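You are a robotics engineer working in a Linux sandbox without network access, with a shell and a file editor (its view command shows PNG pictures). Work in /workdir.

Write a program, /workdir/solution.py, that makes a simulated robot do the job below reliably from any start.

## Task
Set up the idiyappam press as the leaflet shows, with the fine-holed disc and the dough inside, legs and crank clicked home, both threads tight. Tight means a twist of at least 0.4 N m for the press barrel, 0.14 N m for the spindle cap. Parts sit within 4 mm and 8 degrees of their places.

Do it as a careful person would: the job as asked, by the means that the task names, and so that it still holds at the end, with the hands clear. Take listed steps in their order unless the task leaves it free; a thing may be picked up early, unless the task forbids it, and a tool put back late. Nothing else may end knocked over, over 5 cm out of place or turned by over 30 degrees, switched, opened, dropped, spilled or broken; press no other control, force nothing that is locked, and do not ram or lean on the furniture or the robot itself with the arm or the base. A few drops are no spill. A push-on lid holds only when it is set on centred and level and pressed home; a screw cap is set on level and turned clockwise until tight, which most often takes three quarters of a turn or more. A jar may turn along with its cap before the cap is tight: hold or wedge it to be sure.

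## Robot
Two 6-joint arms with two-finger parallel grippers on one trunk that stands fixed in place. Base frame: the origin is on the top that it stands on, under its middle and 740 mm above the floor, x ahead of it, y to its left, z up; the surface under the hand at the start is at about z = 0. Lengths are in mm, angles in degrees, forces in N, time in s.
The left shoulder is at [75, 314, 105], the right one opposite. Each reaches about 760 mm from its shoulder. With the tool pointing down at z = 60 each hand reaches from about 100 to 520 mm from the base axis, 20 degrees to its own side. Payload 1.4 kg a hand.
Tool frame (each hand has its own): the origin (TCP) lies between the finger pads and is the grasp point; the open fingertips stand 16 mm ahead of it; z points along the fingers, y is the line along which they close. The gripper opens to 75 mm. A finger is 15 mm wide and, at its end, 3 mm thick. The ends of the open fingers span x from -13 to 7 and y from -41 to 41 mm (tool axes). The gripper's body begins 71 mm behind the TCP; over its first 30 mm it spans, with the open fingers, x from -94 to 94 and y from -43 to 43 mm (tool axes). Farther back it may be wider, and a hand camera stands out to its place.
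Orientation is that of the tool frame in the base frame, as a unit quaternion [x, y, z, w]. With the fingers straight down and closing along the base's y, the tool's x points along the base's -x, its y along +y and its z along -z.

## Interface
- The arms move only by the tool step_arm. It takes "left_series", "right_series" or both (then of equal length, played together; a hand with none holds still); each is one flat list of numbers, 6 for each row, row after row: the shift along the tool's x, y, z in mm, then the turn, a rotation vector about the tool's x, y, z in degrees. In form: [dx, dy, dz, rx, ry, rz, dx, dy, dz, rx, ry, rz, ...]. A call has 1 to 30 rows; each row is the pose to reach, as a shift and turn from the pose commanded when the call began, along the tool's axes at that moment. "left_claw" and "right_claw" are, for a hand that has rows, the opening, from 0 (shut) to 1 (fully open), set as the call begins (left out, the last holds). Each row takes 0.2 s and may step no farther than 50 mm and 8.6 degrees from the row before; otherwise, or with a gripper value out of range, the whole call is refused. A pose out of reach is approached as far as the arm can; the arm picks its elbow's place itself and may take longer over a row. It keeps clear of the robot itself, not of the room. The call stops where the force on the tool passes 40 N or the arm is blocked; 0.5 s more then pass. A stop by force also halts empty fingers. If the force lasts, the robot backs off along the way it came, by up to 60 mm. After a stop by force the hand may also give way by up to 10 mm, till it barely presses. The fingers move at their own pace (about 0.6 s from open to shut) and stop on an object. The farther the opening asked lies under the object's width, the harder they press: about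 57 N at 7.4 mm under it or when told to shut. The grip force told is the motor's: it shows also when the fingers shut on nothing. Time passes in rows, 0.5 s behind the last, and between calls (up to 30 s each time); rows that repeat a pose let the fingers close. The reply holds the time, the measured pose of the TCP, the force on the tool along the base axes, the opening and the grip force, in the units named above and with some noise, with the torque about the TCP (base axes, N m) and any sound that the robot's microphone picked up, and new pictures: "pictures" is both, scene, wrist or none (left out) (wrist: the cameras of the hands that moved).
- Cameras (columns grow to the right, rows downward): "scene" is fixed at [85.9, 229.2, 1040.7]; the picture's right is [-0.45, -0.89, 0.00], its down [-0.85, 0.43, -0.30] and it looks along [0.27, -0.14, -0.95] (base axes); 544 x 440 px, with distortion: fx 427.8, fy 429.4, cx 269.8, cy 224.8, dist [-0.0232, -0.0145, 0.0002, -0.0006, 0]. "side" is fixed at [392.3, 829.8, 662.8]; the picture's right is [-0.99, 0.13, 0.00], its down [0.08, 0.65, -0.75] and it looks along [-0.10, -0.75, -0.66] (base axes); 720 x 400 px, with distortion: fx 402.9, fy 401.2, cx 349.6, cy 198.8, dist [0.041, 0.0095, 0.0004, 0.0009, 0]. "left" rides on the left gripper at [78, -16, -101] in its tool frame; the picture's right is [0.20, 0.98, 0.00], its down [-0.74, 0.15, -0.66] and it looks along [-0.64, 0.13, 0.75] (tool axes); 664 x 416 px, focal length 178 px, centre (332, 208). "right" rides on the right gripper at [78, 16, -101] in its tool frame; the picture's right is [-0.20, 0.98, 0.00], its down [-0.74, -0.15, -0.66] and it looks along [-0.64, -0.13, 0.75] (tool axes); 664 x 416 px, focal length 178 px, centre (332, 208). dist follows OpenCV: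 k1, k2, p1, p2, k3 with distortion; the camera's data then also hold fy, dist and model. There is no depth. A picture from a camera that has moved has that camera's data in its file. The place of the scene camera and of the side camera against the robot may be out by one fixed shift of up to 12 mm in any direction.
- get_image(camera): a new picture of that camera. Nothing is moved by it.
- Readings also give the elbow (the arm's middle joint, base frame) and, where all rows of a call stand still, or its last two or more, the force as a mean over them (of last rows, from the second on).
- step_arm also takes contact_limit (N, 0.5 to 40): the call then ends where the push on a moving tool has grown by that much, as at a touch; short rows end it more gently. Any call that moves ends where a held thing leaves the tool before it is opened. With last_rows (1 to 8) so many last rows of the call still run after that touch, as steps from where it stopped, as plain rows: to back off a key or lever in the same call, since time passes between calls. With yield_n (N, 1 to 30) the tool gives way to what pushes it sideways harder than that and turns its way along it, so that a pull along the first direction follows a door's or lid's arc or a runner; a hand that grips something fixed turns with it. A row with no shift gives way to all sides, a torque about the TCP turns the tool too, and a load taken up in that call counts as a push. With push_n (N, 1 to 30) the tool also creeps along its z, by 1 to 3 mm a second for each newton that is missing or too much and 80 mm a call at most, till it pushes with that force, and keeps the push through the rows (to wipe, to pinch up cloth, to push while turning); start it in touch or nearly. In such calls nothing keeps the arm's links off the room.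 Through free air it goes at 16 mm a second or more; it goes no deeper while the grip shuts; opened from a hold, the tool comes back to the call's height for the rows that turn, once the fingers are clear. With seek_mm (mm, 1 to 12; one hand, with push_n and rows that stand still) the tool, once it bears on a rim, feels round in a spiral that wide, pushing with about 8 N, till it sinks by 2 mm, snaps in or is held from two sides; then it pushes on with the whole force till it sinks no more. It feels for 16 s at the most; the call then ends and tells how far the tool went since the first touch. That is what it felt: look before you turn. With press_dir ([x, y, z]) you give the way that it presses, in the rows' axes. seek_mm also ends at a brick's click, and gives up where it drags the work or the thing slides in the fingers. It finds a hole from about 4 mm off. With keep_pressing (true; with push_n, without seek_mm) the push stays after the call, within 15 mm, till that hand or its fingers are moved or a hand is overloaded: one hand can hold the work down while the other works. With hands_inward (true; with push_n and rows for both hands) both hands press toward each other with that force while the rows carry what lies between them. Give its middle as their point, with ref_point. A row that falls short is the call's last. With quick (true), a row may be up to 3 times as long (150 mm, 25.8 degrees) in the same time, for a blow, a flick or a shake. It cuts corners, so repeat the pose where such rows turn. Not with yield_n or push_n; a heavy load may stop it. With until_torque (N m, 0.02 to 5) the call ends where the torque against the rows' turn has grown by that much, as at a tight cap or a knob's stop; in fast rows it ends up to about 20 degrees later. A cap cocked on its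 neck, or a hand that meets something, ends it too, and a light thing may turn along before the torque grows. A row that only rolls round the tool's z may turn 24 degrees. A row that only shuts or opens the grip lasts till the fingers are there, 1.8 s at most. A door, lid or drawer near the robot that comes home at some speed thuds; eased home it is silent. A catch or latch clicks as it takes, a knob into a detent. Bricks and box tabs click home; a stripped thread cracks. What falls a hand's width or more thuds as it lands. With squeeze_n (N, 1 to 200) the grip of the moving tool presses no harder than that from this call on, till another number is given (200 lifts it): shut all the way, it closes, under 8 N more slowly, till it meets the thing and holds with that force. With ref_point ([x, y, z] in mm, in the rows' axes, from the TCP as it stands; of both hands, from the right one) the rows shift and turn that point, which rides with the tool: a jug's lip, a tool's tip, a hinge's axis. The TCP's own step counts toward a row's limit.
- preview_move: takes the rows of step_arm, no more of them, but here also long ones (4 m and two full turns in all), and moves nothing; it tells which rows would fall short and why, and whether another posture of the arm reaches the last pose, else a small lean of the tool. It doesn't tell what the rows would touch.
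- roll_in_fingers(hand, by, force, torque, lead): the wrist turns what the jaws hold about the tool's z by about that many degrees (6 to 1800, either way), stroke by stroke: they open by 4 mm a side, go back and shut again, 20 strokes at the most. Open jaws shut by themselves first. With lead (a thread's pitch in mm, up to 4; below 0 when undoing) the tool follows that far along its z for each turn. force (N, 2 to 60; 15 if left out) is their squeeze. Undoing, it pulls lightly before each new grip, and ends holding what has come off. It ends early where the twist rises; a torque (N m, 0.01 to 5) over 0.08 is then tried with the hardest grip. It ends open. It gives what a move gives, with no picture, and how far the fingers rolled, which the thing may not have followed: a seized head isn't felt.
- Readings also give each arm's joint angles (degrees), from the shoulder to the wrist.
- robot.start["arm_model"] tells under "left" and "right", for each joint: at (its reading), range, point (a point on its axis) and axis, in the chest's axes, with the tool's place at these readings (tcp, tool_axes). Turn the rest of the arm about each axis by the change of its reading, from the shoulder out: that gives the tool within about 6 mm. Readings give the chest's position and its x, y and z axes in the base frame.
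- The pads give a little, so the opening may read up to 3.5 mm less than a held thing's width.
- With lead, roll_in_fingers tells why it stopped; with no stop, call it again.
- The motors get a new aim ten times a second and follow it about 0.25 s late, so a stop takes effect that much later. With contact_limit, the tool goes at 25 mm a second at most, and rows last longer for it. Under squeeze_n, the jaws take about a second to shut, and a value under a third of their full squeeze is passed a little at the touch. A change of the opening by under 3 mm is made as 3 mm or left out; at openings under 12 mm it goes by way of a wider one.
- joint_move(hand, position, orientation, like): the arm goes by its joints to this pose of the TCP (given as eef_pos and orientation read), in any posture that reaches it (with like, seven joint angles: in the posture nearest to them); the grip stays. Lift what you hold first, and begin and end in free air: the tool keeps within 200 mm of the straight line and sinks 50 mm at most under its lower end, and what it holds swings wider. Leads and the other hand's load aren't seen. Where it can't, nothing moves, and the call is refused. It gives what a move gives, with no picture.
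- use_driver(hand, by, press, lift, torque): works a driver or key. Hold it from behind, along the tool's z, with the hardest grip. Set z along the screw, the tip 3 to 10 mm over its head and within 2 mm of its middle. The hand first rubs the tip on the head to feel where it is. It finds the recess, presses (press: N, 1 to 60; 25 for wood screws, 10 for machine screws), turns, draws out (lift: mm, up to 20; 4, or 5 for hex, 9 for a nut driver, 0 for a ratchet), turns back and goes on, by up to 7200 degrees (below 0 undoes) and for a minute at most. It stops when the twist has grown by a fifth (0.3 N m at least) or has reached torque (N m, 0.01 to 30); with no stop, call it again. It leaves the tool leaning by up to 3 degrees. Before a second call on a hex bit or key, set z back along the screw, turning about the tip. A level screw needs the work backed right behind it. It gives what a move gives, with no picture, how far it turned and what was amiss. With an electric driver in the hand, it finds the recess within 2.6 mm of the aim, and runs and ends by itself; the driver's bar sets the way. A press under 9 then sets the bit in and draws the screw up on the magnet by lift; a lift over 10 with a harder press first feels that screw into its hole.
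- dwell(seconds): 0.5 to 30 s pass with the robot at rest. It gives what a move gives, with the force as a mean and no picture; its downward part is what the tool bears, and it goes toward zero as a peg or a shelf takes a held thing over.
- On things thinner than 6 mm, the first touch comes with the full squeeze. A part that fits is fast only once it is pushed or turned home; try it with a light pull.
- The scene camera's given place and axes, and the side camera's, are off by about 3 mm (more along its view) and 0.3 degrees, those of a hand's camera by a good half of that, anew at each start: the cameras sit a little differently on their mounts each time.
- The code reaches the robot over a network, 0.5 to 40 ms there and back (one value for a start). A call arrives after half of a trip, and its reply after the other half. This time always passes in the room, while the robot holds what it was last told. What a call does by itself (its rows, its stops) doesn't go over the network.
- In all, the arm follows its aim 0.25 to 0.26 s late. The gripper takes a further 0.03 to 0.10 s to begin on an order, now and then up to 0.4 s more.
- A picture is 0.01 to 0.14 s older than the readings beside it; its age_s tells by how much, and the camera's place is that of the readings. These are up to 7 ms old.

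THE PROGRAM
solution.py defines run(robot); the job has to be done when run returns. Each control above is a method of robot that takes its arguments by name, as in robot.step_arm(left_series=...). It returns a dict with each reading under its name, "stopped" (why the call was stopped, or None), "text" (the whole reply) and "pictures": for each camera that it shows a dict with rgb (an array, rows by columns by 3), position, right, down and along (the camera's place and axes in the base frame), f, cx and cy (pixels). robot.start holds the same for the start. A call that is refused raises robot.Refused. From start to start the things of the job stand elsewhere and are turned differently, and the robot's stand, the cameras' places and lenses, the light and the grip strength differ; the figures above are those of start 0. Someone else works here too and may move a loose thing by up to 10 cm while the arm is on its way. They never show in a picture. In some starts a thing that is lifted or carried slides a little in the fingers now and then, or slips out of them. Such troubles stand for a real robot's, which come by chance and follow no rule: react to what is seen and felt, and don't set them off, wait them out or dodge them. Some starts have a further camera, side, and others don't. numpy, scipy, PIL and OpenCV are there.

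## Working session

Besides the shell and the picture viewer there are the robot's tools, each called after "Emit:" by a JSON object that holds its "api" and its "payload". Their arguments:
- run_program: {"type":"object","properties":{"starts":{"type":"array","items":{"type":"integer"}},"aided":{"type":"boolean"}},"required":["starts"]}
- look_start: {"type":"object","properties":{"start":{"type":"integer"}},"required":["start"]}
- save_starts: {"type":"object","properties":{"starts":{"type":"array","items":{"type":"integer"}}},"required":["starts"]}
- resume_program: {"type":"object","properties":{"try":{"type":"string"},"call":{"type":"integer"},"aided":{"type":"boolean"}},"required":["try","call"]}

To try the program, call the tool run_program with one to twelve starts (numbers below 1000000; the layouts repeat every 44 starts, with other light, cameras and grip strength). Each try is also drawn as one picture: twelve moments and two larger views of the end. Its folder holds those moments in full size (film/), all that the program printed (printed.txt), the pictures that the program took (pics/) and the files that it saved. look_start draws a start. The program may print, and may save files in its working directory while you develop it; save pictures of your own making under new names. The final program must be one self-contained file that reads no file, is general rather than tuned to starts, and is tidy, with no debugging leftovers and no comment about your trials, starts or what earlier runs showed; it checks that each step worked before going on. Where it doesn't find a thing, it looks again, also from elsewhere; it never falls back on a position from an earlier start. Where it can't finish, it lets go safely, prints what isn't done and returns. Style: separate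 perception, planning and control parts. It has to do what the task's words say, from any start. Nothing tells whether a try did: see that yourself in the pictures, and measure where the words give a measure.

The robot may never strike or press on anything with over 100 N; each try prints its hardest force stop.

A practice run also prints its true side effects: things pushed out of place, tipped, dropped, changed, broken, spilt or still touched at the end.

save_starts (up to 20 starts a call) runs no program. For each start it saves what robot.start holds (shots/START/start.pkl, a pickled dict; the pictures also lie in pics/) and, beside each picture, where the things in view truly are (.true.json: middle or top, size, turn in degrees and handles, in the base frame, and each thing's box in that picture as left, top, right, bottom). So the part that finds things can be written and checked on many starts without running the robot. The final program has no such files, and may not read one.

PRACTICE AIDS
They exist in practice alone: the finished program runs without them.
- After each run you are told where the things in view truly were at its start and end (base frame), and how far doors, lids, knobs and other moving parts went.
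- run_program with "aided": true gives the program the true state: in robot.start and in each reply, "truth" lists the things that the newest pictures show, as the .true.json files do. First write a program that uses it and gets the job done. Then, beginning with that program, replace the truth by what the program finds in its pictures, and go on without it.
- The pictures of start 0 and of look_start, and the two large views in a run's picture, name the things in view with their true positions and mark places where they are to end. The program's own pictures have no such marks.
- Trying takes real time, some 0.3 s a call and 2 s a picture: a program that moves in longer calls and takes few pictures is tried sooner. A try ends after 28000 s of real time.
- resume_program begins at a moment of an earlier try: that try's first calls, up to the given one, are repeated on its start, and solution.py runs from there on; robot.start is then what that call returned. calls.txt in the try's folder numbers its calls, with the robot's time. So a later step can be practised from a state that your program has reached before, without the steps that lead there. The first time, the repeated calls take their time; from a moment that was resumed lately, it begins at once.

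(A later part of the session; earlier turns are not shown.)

```bash
cd /workdir && cat src/s20_models.py src/s30_vision.py
```

```text
# ======================================================================================
# Models of the things: convex solids in each thing's own frame, z up from its foot
# ======================================================================================

LEG_CIRCLE = 62.0
LEG_SPOTS = [polar(LEG_CIRCLE, angle) for angle in (90, 210, 330)]


class Hull:
    """A convex solid that hides what lies behind it and stands in the way."""

    def __init__(self, corners, grown=0.0):
        self.corners = np.asarray(corners, float)
        self.planes = np.unique(ConvexHull(self.corners).equations.round(3), axis=0)
        self.planes[:, 3] -= grown
        self.centre = (self.corners.min(0) + self.corners.max(0)) / 2
        self.radius = norm(self.corners - self.centre).max() + max(grown, 0.0)

    def hides(self, eye, points):
        rays = points - eye
        along = ((self.centre - eye) @ rays.T / (rays ** 2).sum(1)).clip(0, 1)
        hidden = norm(eye + along[:, None] * rays - self.centre) < self.radius
        if hidden.any():
            slope = rays[hidden] @ self.planes[:, :3].T
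            slope[slope == 0] = 1e-9
            cut = -(self.planes[:, :3] @ eye + self.planes[:, 3]) / slope
            enter = np.where(slope < 0, cut, 0).max(1)
            hidden[hidden] = enter < np.where(slope > 0, cut, 1).min(1).clip(max=1)
        return hidden

    def distance(self, points):
        """How far the points lie outside at the least; below zero inside."""
        return (points @ self.planes[:, :3].T + self.planes[:, 3]).max(-1)


class Cup(Hull):
    """A round solid with a bore, into which one can look from above."""

    def __init__(self, corners, grown, bore):
        super().__init__(corners, grown)
        self.bore, self.top = bore, self.corners[:, 2].max()

    def hides(self, eye, points):
        share = (eye[2] - self.top) / np.maximum(eye[2] - points[:, 2:], 1e-6)
        through = ((norm((eye + share * (points - eye))[:, :2]) < self.bore - 0.5)
                   & (norm(points[:, :2]) < self.bore) & (eye[2] > self.top))
        return super().hides(eye, points) & ~through


class Prism:
    """A convex polygon (or a single point) rounded by a radius and drawn up from z0 to z1."""

    def __init__(self, radius, z0, z1, colour=None, corners=((0, 0),), foot_radius=None,
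                 frame=np.eye(4), edges="top foot sides", bore=None):
        self.radius, self.z0, self.z1, self.colour = radius, z0, z1, colour
        self.foot_radius = foot_radius or radius
        self.frame, self.edges = frame, edges
        self.corners = np.array([(x, y, 0.0) for x, y, *_ in corners])
        core, normal = self.outline(max(radius / 4, 1.0), straights=False)
        rims = apply(frame, np.vstack(self.rims(core, normal)))
        self.hull = Cup(rims, -0.4, bore) if bore else Hull(rims, -0.4)
        self.skin = self.skin_points(6.0, bore)

    def outline(self, step, straights=True):
        """Core points and outward normals round the outline, counterclockwise."""
        count, core, angles = len(self.corners), [], []
        for i, corner in enumerate(self.corners):
            ahead = self.corners[(i + 1) % count] - corner
            first = bearing(corner - self.corners[i - 1]) - 90
            sweep = (bearing(ahead) - 90 - first) % 360 or 360
            steps = max(int(np.radians(sweep) * self.radius / step), int(sweep / 24), 2)
            core += [corner] * steps
            angles += list(first + sweep * np.arange(steps) / steps)
            steps = int(np.ceil(norm(ahead) / step)) if straights else int(count > 1)
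            core += [corner + ahead * k / steps for k in range(steps)]
            angles += [first + sweep] * steps
        angles = np.radians(angles)
        return np.array(core), np.c_[np.cos(angles), np.sin(angles), 0 * angles]

    def rims(self, core, normal):
        return (core + normal * self.foot_radius + UP * self.z0,
                core + normal * self.radius + UP * self.z1)

    def skin_points(self, step, bore):
        """Points over the sides and the top."""
        foot, top = self.rims(*self.outline(step))
        middle = top.mean(0)
        rings = [foot + (top - foot) * share
                 for share in np.linspace(0, 1, 2 + int((self.z1 - self.z0) / step))]
        shares = [bore / self.radius] if bore else np.arange(0, 1, 2 * step / norm(top - middle).max())
        rings += [middle + (top[::2] - middle) * share for share in shares]
        return apply(self.frame, np.vstack(rings))

    def contour(self, eye, step):
        """Points and tangents of the outline as seen from an eye."""
        eye = apply(inverse(self.frame), eye)
        core, normal = self.outline(step)
        foot, top = self.rims(core, normal)
        flare = (self.radius - self.foot_radius) / (self.z1 - self.z0)
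        facing = ((eye - top) * (normal - flare * UP)).sum(1)
        tangent = np.cross(UP, normal)
        points, tangents = [np.zeros((0, 3))], [np.zeros((0, 3))]
        for name, rim, face_seen in (("top", top, eye[2] > self.z1), ("foot", foot, eye[2] < self.z0)):
            if name in self.edges:
                keep = (facing > 0) != face_seen
                if name == "top" and "crease" in self.edges:
                    keep |= facing > 0
                points.append(rim[keep])
                tangents.append(tangent[keep])
        if "sides" in self.edges:
            count = int((self.z1 - self.z0) / step)
            for i in np.flatnonzero((facing > 0) != (np.roll(facing, 1) > 0)):
                share = facing[i] / (facing[i] - facing[i - 1])
                between = normal[i] + share * (normal[i - 1] - normal[i])
                low, high = self.rims(core[i], between / norm(between))
                points.append(low + np.outer((np.arange(count) + 0.5) / max(count, 1), high - low))
                tangents.append(np.tile((high - low) / norm(high - low), (count, 1)))
        return apply(self.frame, np.vstack(points)), np.vstack(tangents) @ self.frame[:3, :3].T

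    def surface(self, count):
        """Points spread through the solid, which show its colour from any side."""
        core, normal = self.outline(max(self.radius / 3, 1.0))
        pick = np.linspace(0, len(core), count, endpoint=False).astype(int)
        spread = (np.arange(count) * 0.618) % 1
        rise = 0.15 + 0.8 * ((np.arange(count) * 0.382 + 0.3) % 1)
        middle = self.corners.mean(0)
        rim = core[pick] + normal[pick] * self.radius
        points = middle + (rim - middle) * (0.5 + 0.35 * spread[:, None])
        return apply(self.frame, points + np.outer(self.z0 + rise * (self.z1 - self.z0), UP))


@dataclass
class Shape:
    solids: list
    holes: list = field(default_factory=list)      # (x, y, z, radius) of circles seen from above
    period: float = 0.0                            # yaw after which it looks the same; 0 if round

    def contour(self, eye, step):
        """Points and tangents of the outline that an eye sees, and the feature each belongs to."""
        parts = [solid.contour(eye, step) for solid in self.solids]
        for x, y, z, radius in self.holes:
            if eye[2] > z + 0.1 * np.hypot(eye[0] - x, eye[1] - y):
                count = max(int(2 * np.pi * radius / step), 20)
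                angles = np.arange(count) * 2 * np.pi / count
                normal = np.c_[np.cos(angles), np.sin(angles), 0 * angles]
                parts.append((normal * radius + (x, y, z), np.cross(UP, normal)))
        source = np.repeat(np.arange(len(parts)), [len(points) for points, _ in parts])
        points, tangents = (np.vstack(arrays) for arrays in zip(*parts))
        seen = ~np.any([solid.hull.hides(eye, points) for solid in self.solids], axis=0)
        return points[seen], tangents[seen], source[seen]

    def core(self):
        """The part of the shape that is round about the axis of its first round solid."""
        round_ones = [s for s in self.solids if len(s.corners) == 1 and s.frame[2, 2] == 1]
        axis = round_ones[0].corners[0]
        return Shape([solid for solid in round_ones if norm(solid.corners[0] - axis) < 1],
                     [hole for hole in self.holes if norm(hole[:2] - axis[:2]) < 1]), axis


def box_corners(half_x, half_y):
    return [(half_x, half_y), (-half_x, half_y), (-half_x, -half_y), (half_x, -half_y)]


SHAPES = {
    "tray": Shape([Prism(14.8, 1.8, 10.7, "dark", box_corners(135, 120))], period=180),
    "board": Shape([Prism(81.8, 0.8, 20, "yellow")],
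                   [(x, y, 20, 5.2) for x, y, _ in LEG_SPOTS], period=120),
    "leg": Shape([Prism(5, 0, 13.4, edges=""), Prism(9.1, 13.4, 23.5, "black", edges="sides foot"),
                  Prism(6.95, 23.5, 82.7, edges="sides top foot"),
                  Prism(2.4, 82.7, 93.8, foot_radius=4.8, edges="top")]),
    "dish": Shape([Prism(49.3, 0, 18.8, "pale", foot_radius=44, edges="top crease")]),
    "bracket": Shape([Prism(12, 0, 4.5, "yellow", LEG_SPOTS, edges="top crease"),
                      Prism(29, 4.5, 21, "yellow", edges="top crease sides", bore=26)],
                     [(x, y, 4.5, 4.8) for x, y, _ in LEG_SPOTS] + [(0, 0, 21, 26)], period=120),
    "disc": Shape([Prism(23.85, 0, 4, "yellow", edges="top crease")]),
    "barrel": Shape([Prism(24, 0, 78.7, "yellow", edges="top sides", bore=20.7),
                     Prism(7.3, 32, 65.5, "dark", frame=pose((0, 0, 52), rot([0, 90, 0])),
                           edges="top sides")], [(0, 0, 79.2, 20.7)], period=360),
    "dough": Shape([Prism(19.1, 3.5, 51, "pale")]),
    "piston": Shape([Prism(20, 0, 8.5, "yellow", edges="top crease"),
                     Prism(6.3, 8.5, 23.2, "yellow", edges="top sides")]),
    "cap": Shape([Prism(29, 0, 14, "yellow", edges="top crease"),
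                  Prism(10.6, 16, 24, "yellow", edges="foot sides"), Prism(5, 24, 54, edges="sides"),
                  Prism(8, 54, 57.5, edges="top foot"), Prism(4.2, 57.5, 69, edges="top sides")]),
    "crank": Shape([Prism(9.15, 12, 36, "red", [(56, 0)], edges="top sides"),
                    Prism(10.5, 0, 16, "pale", edges="top crease sides"),
                    Prism(5.5, 0, 3, None, [(10, 0), (56, 0)], edges="top")], period=360),
}


@dataclass(eq=False)
class Thing:
    kind: str
    pose: np.ndarray

    @property
    def shape(self):
        return SHAPES[self.kind]

    @property
    def place(self):
        return self.pose[:3, 3].copy()

    def hulls(self):
        if self.kind == "tray":
            return []
        return [(solid.hull, self.pose) for solid in self.shape.solids]

    def skin(self):
        if self.kind == "tray":
            solid = self.shape.solids[0]
            core, normal = solid.outline(6.0)
            return apply(self.pose, core + normal * (solid.radius - 3) + solid.z1 * UP)
        return apply(self.pose, np.vstack([solid.skin for solid in self.shape.solids]))


@dataclass(frozen=True)
class Handling:
    """How a part is gripped, and the heights of its foot over the table as it goes in."""

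    height: float              # of the tool's tip over the foot
    width: float               # between the shut fingers
    opening: float             # of the fingers as they come
    parting: float             # of the fingers as they leave
    mass: float                # kg
    entry: float               # where it first meets the press
    let_go: float              # where the fingers part
    home: float                # where it ends
    push: float = 0.0          # the most that it is pushed with
    squeeze: float = 200.0
    offset: float = 0.0        # of the grip from the axis
    flare: float = 0.0         # of the wall that is gripped


HANDLING = {
    "leg": Handling(68, 13, 40, 36, 0.10, 20, 7, 7, push=22),
    "dish": Handling(14, 2.8, 25, 14, 0.06, 101, 20, 20, push=3, offset=48, flare=9),
    "bracket": Handling(16, 57.3, 75, 75, 0.40, 101, 90, 90, push=8),
    "disc": Handling(8, 45.8, 62, 58, 0.05, 111, 113, 95),
    "barrel": Handling(72, 47, 68, 68, 0.30, 111, 105, 99, push=8),
    "dough": Handling(46, 34, 55, 48, 0.07, 179, 145, 99, squeeze=4),
    "piston": Handling(19, 12, 30, 20, 0.13, 179, 164, 153),
    "cap": Handling(11.5, 57.3, 75, 75, 0.20, 179, 175, 169, push=8),
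    "crank": Handling(13, 20.5, 42, 40, 0.06, 239, 227, 227, push=24),
}


def finger_hull(side, grown):
    """A shut finger in the tool frame, on the +y or the -y side."""
    corners = [(7, 16.5, 3), (-8, 16.5, 3), (11, -57, 30), (-62, -35, 20), (-92, -57, 30)]
    return Hull([(x, side * y, z) for x, z, thick in corners for y in (0, thick)], grown)


FINGERS = {(side, grown): finger_hull(side, grown) for side in (1, -1) for grown in (0, 2)}
PALM = [Hull([(x, y, z) for x in (-94, 11) for y in (-48, 48) for z in (-57, -88)], grown=2.0),
        Hull([polar(31, a, z) - (44, 0, 0) for a in range(0, 360, 30) for z in (-88, -215)])]
CAMERA_STALK = Hull([(x, y, z) for x, y, z in itertools.product((-20, 100), (-30, 30), (-84, -128))])
TIP = np.array([-1.0, 0.0, 10.0])          # the point of the tool that is set on a part's axis
TIP_DEPTH = 8.0                            # how far the fingers reach below it


def gripper_hulls(gap, grown=0):
    """The fingers and the palm in the tool frame."""
    return ([(FINGERS[side, grown], pose((0, side * gap / 2, 0))) for side in (1, -1)]
            + [(hull, np.eye(4)) for hull in PALM])
# ======================================================================================
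# Perception: pictures, and the fitting of the models' outlines to them
# ======================================================================================

def camera_pose(picture):
    axes = np.array([picture["right"], picture["down"], picture["along"]], float).T
    return pose(picture["position"], Rotation.from_matrix(axes).as_matrix())


def sample(image, pixels, mode=cv2.INTER_LINEAR):
    """Image values at an array of pixel positions, zero outside the image."""
    flat = pixels.reshape(-1, 2).astype(np.float32)
    padded = np.zeros((-(-len(flat) // 1024) * 1024, 2), np.float32)
    padded[:len(flat)] = flat
    values = cv2.remap(image, padded.reshape(-1, 1024, 2), None, mode)
    return values.reshape(len(padded), *image.shape[2:])[:len(flat)].reshape(
        pixels.shape[:-1] + image.shape[2:])


def tints(rgb):
    """Brightness, yellowness and redness, as logarithms."""
    red, green, blue = np.moveaxis(np.log(rgb + 4), -1, 0)
    return np.stack([(red + green) / 2, (red + green) / 2 - blue, red - green], -1)


def thinned(source, count):
    """A mask that keeps no more than so many evenly spread points of each feature."""
    sizes = np.unique(source, return_counts=True)[1]
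    return np.concatenate([(np.arange(n) + 0.5) % (n / min(n, count)) < 1 for n in sizes] + [[]]) > 0


class Rig:
    """What is learnt about one camera and, for a hand's camera, about the arm that bears it."""

    SAG = np.array([0.0, 0.05, 0.02, 0.35, 0.3, 0.0])          # degrees for each N m
    PLAY = np.array([0.14, 0.03, 0.01, 0.02, 0.08, 0.06])      # degrees that a link trails its motor
    ARM_SPREAD = (1, 1, 1, 3, 2.5, 2.5, 2, 2, 3, 0.2, 0.2, 0.2, 15, 8, 4, 0.6, 1.2, 0.01)
    FIXED_SPREAD = (1e-3,) * 6 + (8, 8, 8, 0.4, 0.4, 0.4) + (1e-3,) * 6

    def __init__(self, mount, kinematics=None):
        self.mount, self.kinematics = mount, kinematics
        self.errors = np.zeros(18)     # joint zeros; shift and turn of the camera; of the arm's foot
        self.spread = np.array(self.ARM_SPREAD if kinematics else self.FIXED_SPREAD, float)
        self.table_tints = None

    def bend(self, q, drag=0.0, load=0.0):
        """How far the links lie from their motors, by weight and by play in the gears."""
        return self.SAG * self.kinematics.gravity(q, load) - self.PLAY * drag

    def foot(self):
        return shifted(turn_about(self.kinematics.base, self.errors[15:]), self.errors[12:15])

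    def camera(self):
        return self.mount @ pose(self.errors[6:9], rot(self.errors[9:12]))

    def chain(self, q):
        """As the kinematics' chain, with the errors taken in."""
        points, axes, tool = self.kinematics.chain(q + self.errors[:6])
        foot = self.foot()
        return apply(foot, points), axes @ foot[:3, :3].T, foot @ tool

    def learn_table(self, views, points):
        """Takes the brighter half of what shows at these points as the table's colour."""
        found = np.vstack([tints(sample(view.image, view.project(points))[view.visible(points)])
                           for view in views])
        self.table_tints = np.median(found[found[:, 0] >= np.median(found[:, 0])], axis=0)


def twists_about(pivot, axes):
    """Twists (columns) of a mm along each axis, then of a degree about each axis."""
    return np.c_[np.r_[axes.T, np.zeros((3, 3))], np.radians(np.c_[np.cross(pivot, axes), axes].T)]


class View:
    """One picture with the pose of its camera and the parts of the hand that stood in its way."""

    DIRECTIONS = 8

    def __init__(self, picture, rig, joints=None, own_hulls=()):
        self.rig, self.joints, self.own_hulls = rig, joints, list(own_hulls)
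        self.jitter = np.zeros(6)
        self.image = cv2.GaussianBlur(picture["rgb"].astype(np.float32), (0, 0), 0.6)
        self.size = np.array(self.image.shape[1::-1])
        self.focal = np.array([picture["f"], picture.get("fy", picture["f"])])
        self.centre = np.array([picture["cx"], picture["cy"]]) - 0.5
        self.dist = picture.get("dist")
        self.maps = {}
        self.update()

    def update(self):
        """Works out the camera's pose, and how it moves with each unknown of the rig."""
        self.twists = np.zeros((6, 18))
        self.tool = np.eye(4)
        if self.joints is not None:
            points, axes, self.tool = self.rig.chain(self.joints + self.jitter)
            self.twists[:, :6] = np.radians(np.c_[np.cross(points, axes), axes].T)
            self.twists[:, 12:] = twists_about(points[0], np.eye(3))
        self.pose = self.tool @ self.rig.camera()
        self.eye = self.pose[:3, 3]
        self.twists[:, 6:12] = twists_about(self.eye, self.pose[:3, :3].T)

    def project(self, points):
        local = (points - self.eye) @ self.pose[:3, :3]
        flat = local[..., :2] / np.maximum(local[..., 2:], 1e-3)
        if self.dist is not None:
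            k1, k2, p1, p2, k3 = self.dist
            x, y = np.moveaxis(flat.clip(-1.2, 1.2), -1, 0)
            r2 = x * x + y * y
            gain = 1 + r2 * (k1 + r2 * (k2 + r2 * k3))
            flat = np.stack([x * gain + 2 * p1 * x * y + p2 * (r2 + 2 * x * x),
                             y * gain + 2 * p2 * x * y + p1 * (r2 + 2 * y * y)], -1)
        return flat.clip(-50, 50) * self.focal + self.centre

    def inside(self, pixels, border=4):
        return ((pixels > border) & (pixels < self.size - 1 - border)).all(-1)

    def visible(self, points, things=()):
        """Which points lie in the picture and are hidden by neither the hand nor the things."""
        seen = self.inside(self.project(points))
        hulls = [(hull, self.tool @ frame) for hull, frame in self.own_hulls]
        for hull, frame in hulls + [item for thing in things for item in thing.hulls()]:
            if seen.any():
                back = inverse(frame)
                seen[seen] = ~hull.hides(apply(back, self.eye), apply(back, points[seen]))
        return seen

    def outline(self, shape, frame):
        """The outline of a shape at a pose as this camera would see it, in the shape's frame."""
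        eye = apply(inverse(frame), self.eye)
        return shape.contour(eye, max(2.0 * norm(eye) / self.focal[0], 1.2))

    def contour(self, thing, things, count=70):
        """Points and tangents of the outline of a thing that nothing hides, in its own frame."""
        points, tangents, source = self.outline(thing.shape, thing.pose)
        keep = np.flatnonzero(self.visible(apply(thing.pose, points), set(things) - {thing}))
        keep = keep[thinned(source[keep], count)]
        return points[keep], tangents[keep]

    def normals(self, points, tangents):
        pixels = self.project(points)
        along = self.project(points + 0.5 * tangents) - pixels
        along /= np.maximum(norm(along), 1e-9)[..., None]
        return pixels, along[..., ::-1] * (1, -1)

    def nearest_edges(self, pixels, normals, reach):
        """Offset of the likeliest edge from each outline point, and how distinct it is."""
        steps = np.arange(-2 * np.ceil(reach) - 2, 2 * np.ceil(reach) + 3) / 2
        line = pixels[:, None] + steps[:, None] * normals[:, None]
        side = 0.8 * normals[:, None, ::-1] * (1, -1)
        colours = sum(sample(self.image, line + k * side, cv2.INTER_CUBIC) for k in (-1, 0, 1)) / 3
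        slope = norm(colours[:, 2:] - colours[:, :-2])
        slope[~(self.inside(line[:, 2:], 1) & self.inside(line[:, :-2], 1))] = 0
        left, mid, right = slope[:, :-2], slope[:, 1:-1], slope[:, 2:]
        clear = self.distinctness(mid, colours[:, 2:-2])
        merit = (((mid > left) & (mid >= right)) * clear * np.sqrt(mid)
                 * np.exp(-2 * (steps[2:-2] / reach) ** 2))
        best = np.arange(len(pixels)), merit.argmax(1)
        bend = np.minimum(left[best] - 2 * mid[best] + right[best], -1e-6)
        offset = steps[2:-2][best[1]] + (0.25 * (left[best] - right[best]) / bend).clip(-0.5, 0.5)
        return offset, np.where(merit[best] > 0, clear[best], 0.0)

    @staticmethod
    def distinctness(slope, colours):
        return slope ** 2 / (slope ** 2 + (0.035 * norm(colours) + 3.0) ** 2)

    def leverage(self, points, normals):
        """Pixels that each point moves along its normal for a twist of space (mm, radians)."""
        local = (points - self.eye) @ self.pose[:3, :3]
        scaled = normals * self.focal / local[:, 2:]
        pull = np.c_[scaled, -(scaled * local[:, :2]).sum(1) / local[:, 2]] @ self.pose[:3, :3].T
        return np.c_[pull, np.cross(points, pull)]

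    def map(self, name):
        """A picture of bytes: the evidence of a colour, or where the hand leaves the sight open."""
        if name not in self.maps:
            values = self.open_sight() if name == "open" else self.evidence(name)
            self.maps[name] = (255 * values).astype(np.uint8)
        return self.maps[name]

    def open_sight(self):
        grid = np.mgrid[4:self.size[1]:8, 4:self.size[0]:8][::-1].reshape(2, -1).T
        rays = np.c_[(grid - self.centre) / self.focal, np.ones(len(grid))]
        points = apply(self.pose, 400 * rays)
        seen = self.visible(points) | ~self.inside(self.project(points))
        seen = seen.reshape(len(range(4, self.size[1], 8)), -1).astype(np.uint8)
        return cv2.resize(seen, tuple(self.size), interpolation=cv2.INTER_NEAREST)

    def evidence(self, colour):
        bright, yellow, red = np.moveaxis(tints(self.image) - self.rig.table_tints, -1, 0)
        brass = (yellow + 0.4 * np.minimum(bright, 0) - 0.18) / 0.08
        margin = {"yellow": np.minimum(brass, (0.65 - red) / 0.1),
                  "pale": np.minimum((0.2 - yellow) / 0.06, (bright + 0.85) / 0.15),
                  "dark": np.minimum((-0.6 - bright) / 0.15, -brass),
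                  "black": (-1.7 - bright) / 0.2, "red": (red - 0.6) / 0.1}[colour]
        return 0.5 + 0.5 * np.tanh(margin / 2)

    def edge_maps(self, slack):
        """For each direction, how distinct an edge lies within slack pixels."""
        if slack not in self.maps:
            across, down = (cv2.Sobel(self.image, -1, *order, scale=0.125) for order in ((1, 0), (0, 1)))
            xx, yy, xy = (across ** 2).sum(-1), (down ** 2).sum(-1), (across * down).sum(-1)
            slope, twice = np.sqrt(xx + yy), np.arctan2(2 * xy, xx - yy)
            ridge = slope >= 0.8 * cv2.dilate(slope, np.ones((3, 3)))
            clear = 255 * self.distinctness(slope, self.image) * ridge
            disc = cv2.getStructuringElement(cv2.MORPH_ELLIPSE, (2 * slack + 1,) * 2)
            self.maps[slack] = np.array([
                cv2.dilate((clear * np.cos(twice - angle).clip(0) ** 2).astype(np.uint8), disc)
                for angle in np.arange(self.DIRECTIONS, dtype=np.float32) * 2 * np.pi / self.DIRECTIONS])
        return self.maps[slack]

    def look_up(self, maps, channels, points):
        """Values (0 to 1) of a stack of maps where points show, and whether they do."""
        pixels = self.project(points)
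        u, v = np.moveaxis(pixels.round().astype(int).clip(0, self.size - 1), -1, 0)
        seen = self.inside(pixels) & (self.map("open")[v, u] > 0)
        return maps[channels, v, u] * seen / 255, seen


class Freedom:
    """How far a set of things may have moved together: spreads of shift and turn about a frame."""

    def __init__(self, things, spread, frame=None):
        self.things, self.spread = list(things), np.maximum(np.array(spread, float), 1e-3)
        self.frame = pose(self.things[0].place) if frame is None else frame
        self.value = np.zeros(6)

    def twists(self):
        return twists_about(self.frame[:3, 3], self.frame[:3, :3].T)

    def move(self, step):
        motion = self.frame @ pose(step[:3], rot(step[3:])) @ inverse(self.frame)
        for thing in self.things:
            thing.pose = motion @ thing.pose
        self.frame = shifted(self.frame, self.frame[:3, :3] @ step[:3])
        self.value += step


def on_table(thing, shift, yaw, rise=0.0):
    turns = thing.shape.period or lean_of(thing.pose) > 10
    return Freedom([thing], (shift, shift, rise, 0, 0, yaw if turns else 0))


JITTER = np.array([0.10, 0.06, 0.06, 0.10, 0.10, 0.10])        # joint errors that no model explains


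def fit(views, things, freedoms, reaches=(3, 2, 1.5), rigs=(), others=(), jitter=0.0):
    """Moves things and, if asked, the views and the rigs' errors till outlines lie on the edges.

    Reaches are the search ranges in pixels of the successive rounds; others only hide things.
    """
    loose = views if jitter else []
    spreads = ([free.spread for free in freedoms] + [JITTER * jitter] * len(loose)
               + [rig.spread for rig in rigs])
    bounds = np.cumsum([0] + [len(spread) for spread in spreads])
    slot = {owner: np.arange(bounds[i], bounds[i + 1])
            for i, owner in enumerate([*freedoms, *loose, *rigs])}
    prior = np.concatenate(spreads) ** -2.0
    for reach in reaches:
        pairs = [(view, thing, *view.contour(thing, [*things, *others]))
                 for view in views for thing in things]
        for _ in range(3):
            value = np.concatenate([free.value for free in freedoms] + [view.jitter for view in loose]
                                   + [rig.errors for rig in rigs])
            matrix, gradient = np.diag(prior), -prior * value
            for view, thing, points, tangents in pairs:
                blocks = [(free, free.twists()) for free in freedoms if thing in free.things]
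                blocks += [(view, -view.twists[:, :6])] * (view in loose)
                blocks += [(view.rig, -view.twists)] * (view.rig in rigs)
                if len(points) < 6 or not blocks:
                    continue
                points = apply(thing.pose, points)
                pixels, normals = view.normals(points, tangents @ thing.pose[:3, :3].T)
                offset, clear = view.nearest_edges(pixels, normals, reach)
                weight = clear / (1 + (offset / (0.35 * reach)) ** 2)
                weight *= min(1.0, 40 / len(points)) / (0.3 * reach) ** 2
                rows = view.leverage(points, normals) @ np.hstack([twists for _, twists in blocks])
                index = np.concatenate([slot[owner] for owner, _ in blocks])
                matrix[np.ix_(index, index)] += rows.T @ (rows * weight[:, None])
                gradient[index] += rows.T @ (weight * offset)
            step = np.linalg.solve(matrix, gradient)
            for free in freedoms:
                free.move(step[slot[free]])
            for rig in rigs:
                rig.errors += step[slot[rig]]
            for view in loose:
                view.jitter += step[slot[view]]
            for view in views:
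                view.update()


def match(views, thing, others=()):
    """How well the pictures bear a thing out, from 0 to 1: by its outline and by its colours."""
    edges, colours = [np.zeros(6)], []
    for view in views:
        points, tangents = view.contour(thing, others)
        if len(points) >= 8:
            pixels, normals = view.normals(apply(thing.pose, points), tangents @ thing.pose[:3, :3].T)
            offset, clear = view.nearest_edges(pixels, normals, 1.5)
            edges.append(clear * np.exp(-0.5 * (offset / 0.7) ** 2))
        for solid in thing.shape.solids:
            if solid.colour:
                points = apply(thing.pose, solid.surface(16))
                seen = view.visible(points, set(others) - {thing})
                colours.append(sample(view.map(solid.colour), view.project(points))[seen] / 255)
    colours = np.concatenate(colours)
    return float(np.concatenate(edges).mean() * (0.3 + 0.7 * (colours.sum() + 1) / (len(colours) + 2)))
```

```bash
cd /workdir && cat src/s40_search.py src/s50_bench.py src/s60_plan.py
```

```text
# ======================================================================================
# Perception: searching the table for things
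# ======================================================================================

WORK_AREA = np.array([(140.0, -620.0), (560.0, 640.0)])


def grid(area, step):
    (x0, y0), (x1, y1) = area
    return np.mgrid[x0:x1:step, y0:y1:step, 0:1].reshape(3, -1).T


def around(place, radius):
    return np.array([place[:2] - radius, place[:2] + radius])


def likeness(views, shape, turn, places, slack):
    """A quick measure of how well a shape shows at each of some places that lie close together."""
    frame = pose(places.mean(0), turn)
    sums, counts = np.zeros((2, 2, len(places)))
    for view in views:
        if not view.inside(view.project(frame[:3, 3]), -60):
            continue
        points, tangents, source = view.outline(shape, frame)
        keep = thinned(source, 48 // len(set(source)))
        points, tangents = points[keep] @ turn.T, tangents[keep] @ turn.T
        normals = view.normals(points + frame[:3, 3], tangents)[1]
        directions = np.rint(bearing(normals.T) / 180 * View.DIRECTIONS).astype(int) % View.DIRECTIONS
        probes = [(0, view.edge_maps(slack), directions, points)]
        probes += [(1, view.map(solid.colour)[None], 0, solid.surface(8) @ turn.T)
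                   for solid in shape.solids if solid.colour]
        for cue, maps, channels, offsets in probes:
            values, seen = view.look_up(maps, channels, places[:, None] + offsets)
            sums[cue] += values.mean(1)
            counts[cue] += seen.mean(1)
    edges, colours = sums / (counts + 0.3)
    return edges * (0.3 + 0.7 * colours)


def scan(views, shape, turns, places, slack, count):
    """The poses at which a shape shows best, no two of them at the same spot."""
    cells = np.unique((places[:, :2] - places[0, :2]) // 110 @ (1, 100), return_inverse=True)[1]
    scores = np.zeros((len(turns), len(places)))
    for (i, turn), cell in itertools.product(enumerate(turns), range(cells.max() + 1)):
        scores[i, cells == cell] = likeness(views, shape, turn, places[cells == cell], slack)
    poses = []
    for _ in range(count):
        i, j = np.unravel_index(scores.argmax(), scores.shape)
        poses.append(pose(places[j], turns[i]))
        scores[:, norm(places - places[j]) < 15] = 0
    return poses


def yaws(period, step):
    return [rot([0, 0, yaw]) for yaw in np.arange(0, period or 1, step)]


def vacant(places, things):
    """The places that lie in none of the things."""
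    for thing in things:
        for hull, frame in thing.hulls():
            local = apply(inverse(frame), places) * (1, 1, 0) + hull.centre * UP
            places = places[hull.distance(local) > 3]
    return places


def standing(views, kind, area, height, others, count):
    """Things of a kind that may stand upright in an area, with how well each matches, best first."""
    shape = SHAPES[kind]
    core, axis = shape.core()
    places = vacant(grid(area, 4.0) + height * UP, others) - axis
    found = []
    for spot in scan(views, core, yaws(0, 1), places, 1, count):
        poses = [turn_about(apply(spot, axis), rotvec(turn)) @ spot for turn in yaws(shape.period, 6)]
        best = max(poses, key=lambda p: likeness(views, shape, p[:3, :3], p[None, :3, 3], 1)[0])
        thing = Thing(kind, best)
        fit(views, [thing], [on_table(thing, 4, 6)], (3, 2), others=others)
        found.append((match(views, thing, others), thing))
    return sorted(found, key=lambda entry: -entry[0])


def find_trays(views):
    """The two trays, left one first."""
    places = grid(WORK_AREA + [(90, 110), (-90, -110)], 10.0)
    trays = []
    for _ in range(2):
        tray = Thing("tray", scan(views, SHAPES["tray"], yaws(180, 5), places, 3, 1)[0])
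        fit(views, [tray], [on_table(tray, 10, 5)], (5, 3, 2))
        trays.append(tray)
        places = places[norm(places - tray.place) > 260]
    return sorted(trays, key=lambda tray: -tray.place[1])


def coarseness(views, disc, others):
    """How dark the darkest patch on a disc's face is: fine holes leave hardly any."""
    spots = np.mgrid[-26:26, -26:26, 4:5].reshape(3, -1).T
    face, points = norm(spots[:, :2]) < 20, apply(disc.pose, spots)
    depths = []
    for view in sorted(views, key=lambda view: norm(view.eye - disc.place) ** 2 / view.eye[2]):
        if len(depths) < 3 and view.visible(points[face], set(others) - {disc}).all():
            light = sample(view.image, view.project(points))[:, :2].mean(1)
            light = cv2.GaussianBlur(light.reshape(52, 52), (0, 0), 1.0).ravel()[face]
            depths.append(1 - light.min() / np.median(light))
    return np.mean(depths) if depths else 1.0
# ======================================================================================
# Perception: what is known of the table, and keeping it up to date
# ======================================================================================

class Setback(Exception):
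    """Something did not go as meant; the step has to be looked at and tried again."""


KIT = (("bracket", 1, 4), ("dish", 1, 4), ("barrel", 1, 4), ("cap", 1, 4), ("disc", 3, 14),
       ("piston", 1, 4), ("dough", 1, 4), ("crank", 1, 4), ("leg", 3, 7))    # kind, number, foot height
FOUND = 0.4                # match over several views from which a thing counts as found
SEEN = 0.3                 # match in one view from which a thing counts as still there
FINE_HOLES = 0.26          # coarseness below which a disc is the fine-holed one


class Bench:
    """The trays, the press as far as it is built (the board first), and the loose parts."""

    def __init__(self, scene):
        scene.rig.learn_table([scene], grid(WORK_AREA, 20.0))
        quality, board = standing([scene], "board", WORK_AREA, 0, [], 3)[0]
        if quality < FOUND:
            raise Setback("the board is not in sight")
        board.pose = upright(board.place, wrap(yaw_of(board.pose) + 90, 120) - 90)
        self.trays, self.press, self.loose, self.spares = find_trays([scene]), [board], [], []
        fit([scene], self.things, [on_table(thing, 5, 2) for thing in self.things], (3, 2), [scene.rig])

    @property
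    def board(self):
        return self.press[0]

    @property
    def things(self):
        return self.trays + self.press + self.loose + self.spares

    def fitted(self, kind):
        return next(thing for thing in self.press if thing.kind == kind)

    def without(self, *things):
        return [thing for thing in self.things if thing not in things]

    def extent(self, border):
        points = np.vstack([thing.skin()[:, :2] for thing in (*self.trays, self.board)])
        return np.array([points.min(0) - border, points.max(0) + border])

    def calibrate(self, rig, views, scene):
        """Finds a first estimate of an arm's errors from the outlines of the trays and the board."""
        table = grid(WORK_AREA, 20.0)
        rig.learn_table(views, table[sample(scene.map("pale"), scene.project(table)) > 128])
        marks = self.trays + [self.board]
        guesses = np.random.default_rng(0).normal(size=(6, 18)) * rig.spread * 0.7
        for rig.errors in [np.zeros(18), *guesses]:
            for view in views:
                view.jitter[:] = 0
                view.update()
            fit(views, marks, [], (30, 20, 12), [rig], jitter=0.3)
            fit(views, marks, [], (8, 5, 3), [rig], jitter=1.0)
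            if np.mean([match(views, mark) for mark in marks]) > FOUND:
                return
        raise Setback("a hand's pictures do not agree with the scene camera's")

    def adjust(self, views, reaches):
        """Fits all things and all rigs to all views at once."""
        fit(views, self.things, [on_table(thing, 4, 2) for thing in self.things], reaches,
            list({view.rig: None for view in views}), jitter=1.0)

    def find_kit(self, views):
        for kind, number, height in KIT:
            for quality, thing in standing(views, kind, self.extent(20), height, self.things, number + 2):
                taken = [other for other in self.loose if other.kind == kind]
                if quality > FOUND and len(taken) < number and all(
                        norm(other.place - thing.place) > 15 for other in taken):
                    self.loose.append(thing)
        self.spares = [thing for thing in self.loose
                       if thing.kind == "disc" and coarseness(views, thing, self.things) > FINE_HOLES]
        self.loose = [thing for thing in self.loose if thing not in self.spares]

    def landmarks(self, view, subjects):
        return [thing for thing in self.without(*subjects)
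                if thing.kind == "tray" or norm((thing.place - view.eye)[:2]) < 300]

    def sight(self, views, subjects, freedom, held=()):
        """Refits some things and, by what stands around, the views; tells how well they match."""
        fit(views, subjects + self.landmarks(views[-1], subjects), [freedom], (4, 2.5, 1.5),
            others=held, jitter=3.0)
        return max(match(views[-1:], thing, [*self.things, *held]) for thing in subjects)

    def sight_part(self, views, part):
        return self.sight(views, [part], on_table(part, 2.0, 3.0, 0.3))

    def sight_press(self, views, held=()):
        return self.sight(views, self.press, Freedom(self.press, (1.5, 1.5, 0, 0, 0, 2.0)), held)

    def sight_fitted(self, views, part):
        """Checks a part just set into the press; gives its match, and a copy that is where it shows."""
        self.sight_press(views, [part])
        copy = Thing(part.kind, part.pose)
        spread = (2, 2, 2, 2, 2, 4 * bool(part.shape.period))
        fit(views, [copy], [Freedom([copy], spread)], (4, 2.5, 1.5), others=self.press)
        return match(views, copy, self.press), copy


def sight_held(view, part, grip, others):
    """Refits a part in the fingers; gives its match and its pose in the tool's frame."""
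    part.pose = view.tool @ grip
    frame = upright(apply(view.tool, TIP), heading_of(view.tool))
    spread = (1.5, 0.7, 3, 3, 3, 2) if part.kind == "dish" else (0.6, 0.3, 3, 0.5, 2, 0.5)
    fit([view], [part], [Freedom([part], spread, frame)], (5, 3, 2, 1.5))
    return match([view], part, others), inverse(view.tool) @ part.pose
# ======================================================================================
# Planning: reach, free space and routes
# ======================================================================================

def tool_at(point, heading, tilt):
    """The pose of the tool that has its tip at a point."""
    turn = tool_turn(heading, tilt)
    return pose(point - turn @ TIP, turn)


def radial(arm, point):
    return bearing(point - arm.kinematics.base)


def margin(arm, tool):
    return arm.kinematics.margin(arm.motors(tool))


def least_tilt(arm, spots, start=0.0, spare=3.0):
    """The least tilt at which the tip reaches all these points with their headings, or None."""
    for tilt in np.arange(start, 66, 2.0):
        if all(margin(arm, tool_at(point, heading, tilt)) > spare for point, heading in spots):
            return tilt
    return None


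def column(centre, radius, height):
    return np.array([polar(radius, angle, z) + (*centre, 0)
                     for angle in range(0, 360, 15) for z in np.arange(0, height, 20)])


ROBOT_BODY = np.vstack([column((60, 300), 66, 180), column((60, -300), 66, 180),
                        column((-30, 0), 60, 500)])


class Space:
    """What stands in the way of a hand: things, the robot's body, the table, the leaflet behind."""

    BACK_SLOPE = 0.6

    def __init__(self, things, back, floor=0.0):
        self.points = np.vstack([ROBOT_BODY] + [thing.skin() for thing in things])
        self.back, self.floor = back, floor

    def clearance(self, tool, hulls, above=-np.inf):
        """Least distance of hulls on the tool from what is in the way above a height."""
        points = self.points[(norm(self.points - tool[:3, 3]) < 230) & (self.points[:, 2] > above)]
        least = 100.0
        for hull, frame in hulls:
            frame = tool @ frame
            x, _, z = apply(frame, hull.corners).T
            least = min(least, (self.back + self.BACK_SLOPE * z - x).min())
            if self.floor > above:
                least = min(least, z.min() - self.floor)
            near = points[norm(points - apply(frame, hull.centre)) < hull.radius + least]
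            if len(near):
                least = min(least, hull.distance(apply(inverse(frame), near)).min())
        return least


def hand_hulls(gap):
    return gripper_hulls(gap) + [(CAMERA_STALK, np.eye(4))]


def raised(arm, q, height, back):
    """Motor angles with the tip at a height at the least, and drawn back toward the arm's foot."""
    tool = arm.rig.chain(q)[2]
    point = apply(tool, TIP)
    point[2] = max(point[2], height)
    point -= polar(back, radial(arm, point))
    tilt = least_tilt(arm, [(point, heading_of(tool))], tilt_of(tool), 1.0)
    return None if tilt is None else arm.motors(tool_at(point, heading_of(tool), tilt))


def route(arm, space, hulls, start, end):
    """Corners of a short way through the joints that keeps clear, the more so the farther out."""
    def tool(q):
        return arm.rig.chain(q)[2]

    ends = [(tool(q)[:3, 3], space.clearance(tool(q), hulls)) for q in (start, end)]

    def lack(corners):
        worst = 0.0
        for a, b in zip(corners, corners[1:]):
            for share in np.linspace(0, 1, 2 + int(abs(b - a).max() / 2.5))[1:]:
                here = tool(a + (b - a) * share)
                need = min(32.0, *(room + 0.25 * norm(here[:3, 3] - at) for at, room in ends))
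                worst = max(worst, need - space.clearance(here, hulls))
                if worst > best[0]:
                    return worst
        return worst

    ways = [[start, end]]
    for height, back in itertools.product(range(100, 380, 40), (0, 110)):
        first, last = raised(arm, start, height, 0), raised(arm, end, height, back)
        ways += [[start, *vias, end] for vias in ([first], [last], [first, last])
                 if all(via is not None for via in vias)]
    best = np.inf, None
    for corners in sorted(ways, key=lambda way: norm(np.diff(way, axis=0)).sum()):
        best = min(best, (lack(corners), corners), key=lambda entry: entry[0])
        if best[0] < 2.0:
            break
    return best[1][1:]


def rest_pose(arm):
    return arm.rig.chain(np.array([-78.0 * arm.sign, -10, -3, 81, 0, 0]))[2]


def survey_poses(arm, space, board, count=10):
    """Poses from which a hand sees the board and the trays, with its joints as varied as can be."""
    options = []
    for x, y, swing, (z, lean) in itertools.product((-60, 0, 60), range(-330, 331, 55), (-50, 0, 50),
                                                    ((165, 0), (230, 0), (165, 28))):
        target = np.array([board[0] + x, board[1] + y, z])
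        heading = radial(arm, target) + swing
        point = target - polar(0.45 * z + 2 * lean, heading)
        if norm((point - arm.kinematics.base)[:2]) > 210 and abs(heading) < 85:
            tilt = least_tilt(arm, [(point, heading)], lean, 5.0)
            tool = tool_at(point, heading, tilt or 0.0)
            if (tilt is not None and tilt < 31 and arm.motors(tool)[2] > -52
                    and space.clearance(tool, hand_hulls(75)) > 28):
                options.append(tool)
    angles = np.array([arm.motors(tool) for tool in options]) * (1, 1, 0.7, 2, 1.5, 0.5)
    chosen = [min(range(len(options)), key=lambda i: norm(options[i][:2, 3] - board[:2] + (70, 0)))]
    while len(chosen) < count:
        chosen.append(norm(angles[:, None] - angles[chosen]).min(1).argmax())
    return [options[i] for i in sorted(chosen, key=lambda i: arm.sign * angles[i, 0])]


HOVER = 45.0               # over a part before it is taken
ABOVE_ENTRY = 15.0         # over the press before a part goes in
STROKE = 96.0              # of the hand as it screws


@dataclass(frozen=True)
class Grasp:
    """Which arm takes an upright part, and how."""

    arm: object
    kind: str
    heading: float
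    tilt: float
    side: int = 1

    def tool(self, foot, turned=0.0):
        """The tool's pose when the part's foot is at a place and the part is turned by an angle."""
        how, heading = HANDLING[self.kind], self.heading + turned
        point = foot + polar(self.side * how.offset, heading + 90, how.height)
        return (turn_about(point, polar(-self.side * how.flare, heading))
                @ tool_at(point, heading, self.tilt))


def effort(arm, space, tool, gap, rise, push=0.0):
    """How awkward it is to come down by a height to a pose and to push there; inf if impossible."""
    low, high = arm.motors(tool), arm.motors(shifted(tool, rise * UP))
    lead = arm.lead(low, TIP, -push * UP)
    spare = min(arm.kinematics.margin(q) for q in (low, high, low + lead))
    if spare < 2.5:
        return np.inf
    fingertips = apply(tool, TIP)[2] - TIP_DEPTH
    room = min(space.clearance(shifted(tool, height * UP), hand_hulls(gap), fingertips + 1)
               for height in np.linspace(0, rise, 3))
    if room < 2:
        return np.inf
    return (2 * max(0, 12 - room) + 0.08 * abs(low[5]) + 0.4 * max(0, -40 - low[2])
            + max(0, 6 - spare) + 2 * max(0, abs(lead).max() - 15))


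def headings(arm, place):
    return radial(arm, place) + np.arange(-90, 91, 15)


def obstacles(bench, part):
    """What the hand must miss as it takes a part: all else, and what juts out of the part."""
    space = Space(bench.without(part), bench.extent(0)[1, 0])
    if part.kind == "crank":
        space.points = np.vstack([space.points, apply(part.pose, part.shape.solids[0].skin)])
    return space


def lift_of(bench, part):
    """How far a part has to be lifted straight up to be free."""
    inside = norm((part.place - bench.board.place)[:2]) < 80
    return max(HOVER, inside * (HANDLING[part.kind].entry + ABOVE_ENTRY - part.place[2]))


def plan_transfer(arms, bench, part, goal):
    """The best grasp for taking a part to a goal, and the angle that it is turned by on the way."""
    how, space, lift = HANDLING[part.kind], obstacles(bench, part), lift_of(bench, part)
    foot = goal[:3, 3] * (1, 1, 0) + how.let_go * UP
    rise, period = how.entry + ABOVE_ENTRY - how.let_go, part.shape.period
    best = np.inf, None, None
    for tilt, arm, side in itertools.product(range(4, 60, 3), arms, (1, -1)[:1 + bool(how.offset)]):
        if tilt >= best[0]:
            break

        @functools.cache
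        def placing(heading):
            tool = Grasp(arm, part.kind, heading, tilt, side).tool(foot)
            return effort(arm, space, tool, how.parting, rise, how.push)

        for heading in headings(arm, part.place):
            grasp = Grasp(arm, part.kind, heading, tilt, side)
            cost = tilt + effort(arm, space, grasp.tool(part.place), how.opening, lift)
            if cost >= best[0]:
                continue
            ends = []
            if period:
                turn = yaw_of(goal) - yaw_of(part.pose)
                ends += [(wrap(heading + turn + k), 0) for k in np.arange(0, 360, period)]
            if part.kind != "bracket":
                ends += [(end, 10 * bool(period)) for end in headings(arm, foot)]
            for end, penalty in ends:
                if cost + penalty + placing(end) < best[0]:
                    best = cost + penalty + placing(end), grasp, wrap(end - heading)
    if best[1] is None:
        raise Setback(f"no arm can bring the {part.kind} to its place")
    return best[1:]


def plan_regrip(arms, bench, part, push, stroke=0.0):
    """The best grasp for pushing a part of the press, or for turning it by a stroke."""
    how, space = HANDLING[part.kind], obstacles(bench, part)
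    best = np.inf, None
    for tilt, arm in itertools.product(range(4, 60, 3), arms):
        if tilt >= best[0]:
            break
        for heading in headings(arm, part.place) + stroke / 2:
            grasp = Grasp(arm, part.kind, heading, tilt)
            cost = tilt + max(effort(arm, space, grasp.tool(part.place, turned), how.opening, rise, push)
                              for turned, rise in ((0, 25), (-stroke / 2, 0), (-stroke - 12, 0)))
            best = min(best, (cost, grasp), key=lambda entry: entry[0])
    if best[1] is None:
        raise Setback(f"no arm can get hold of the {part.kind}")
    return best[1]
```

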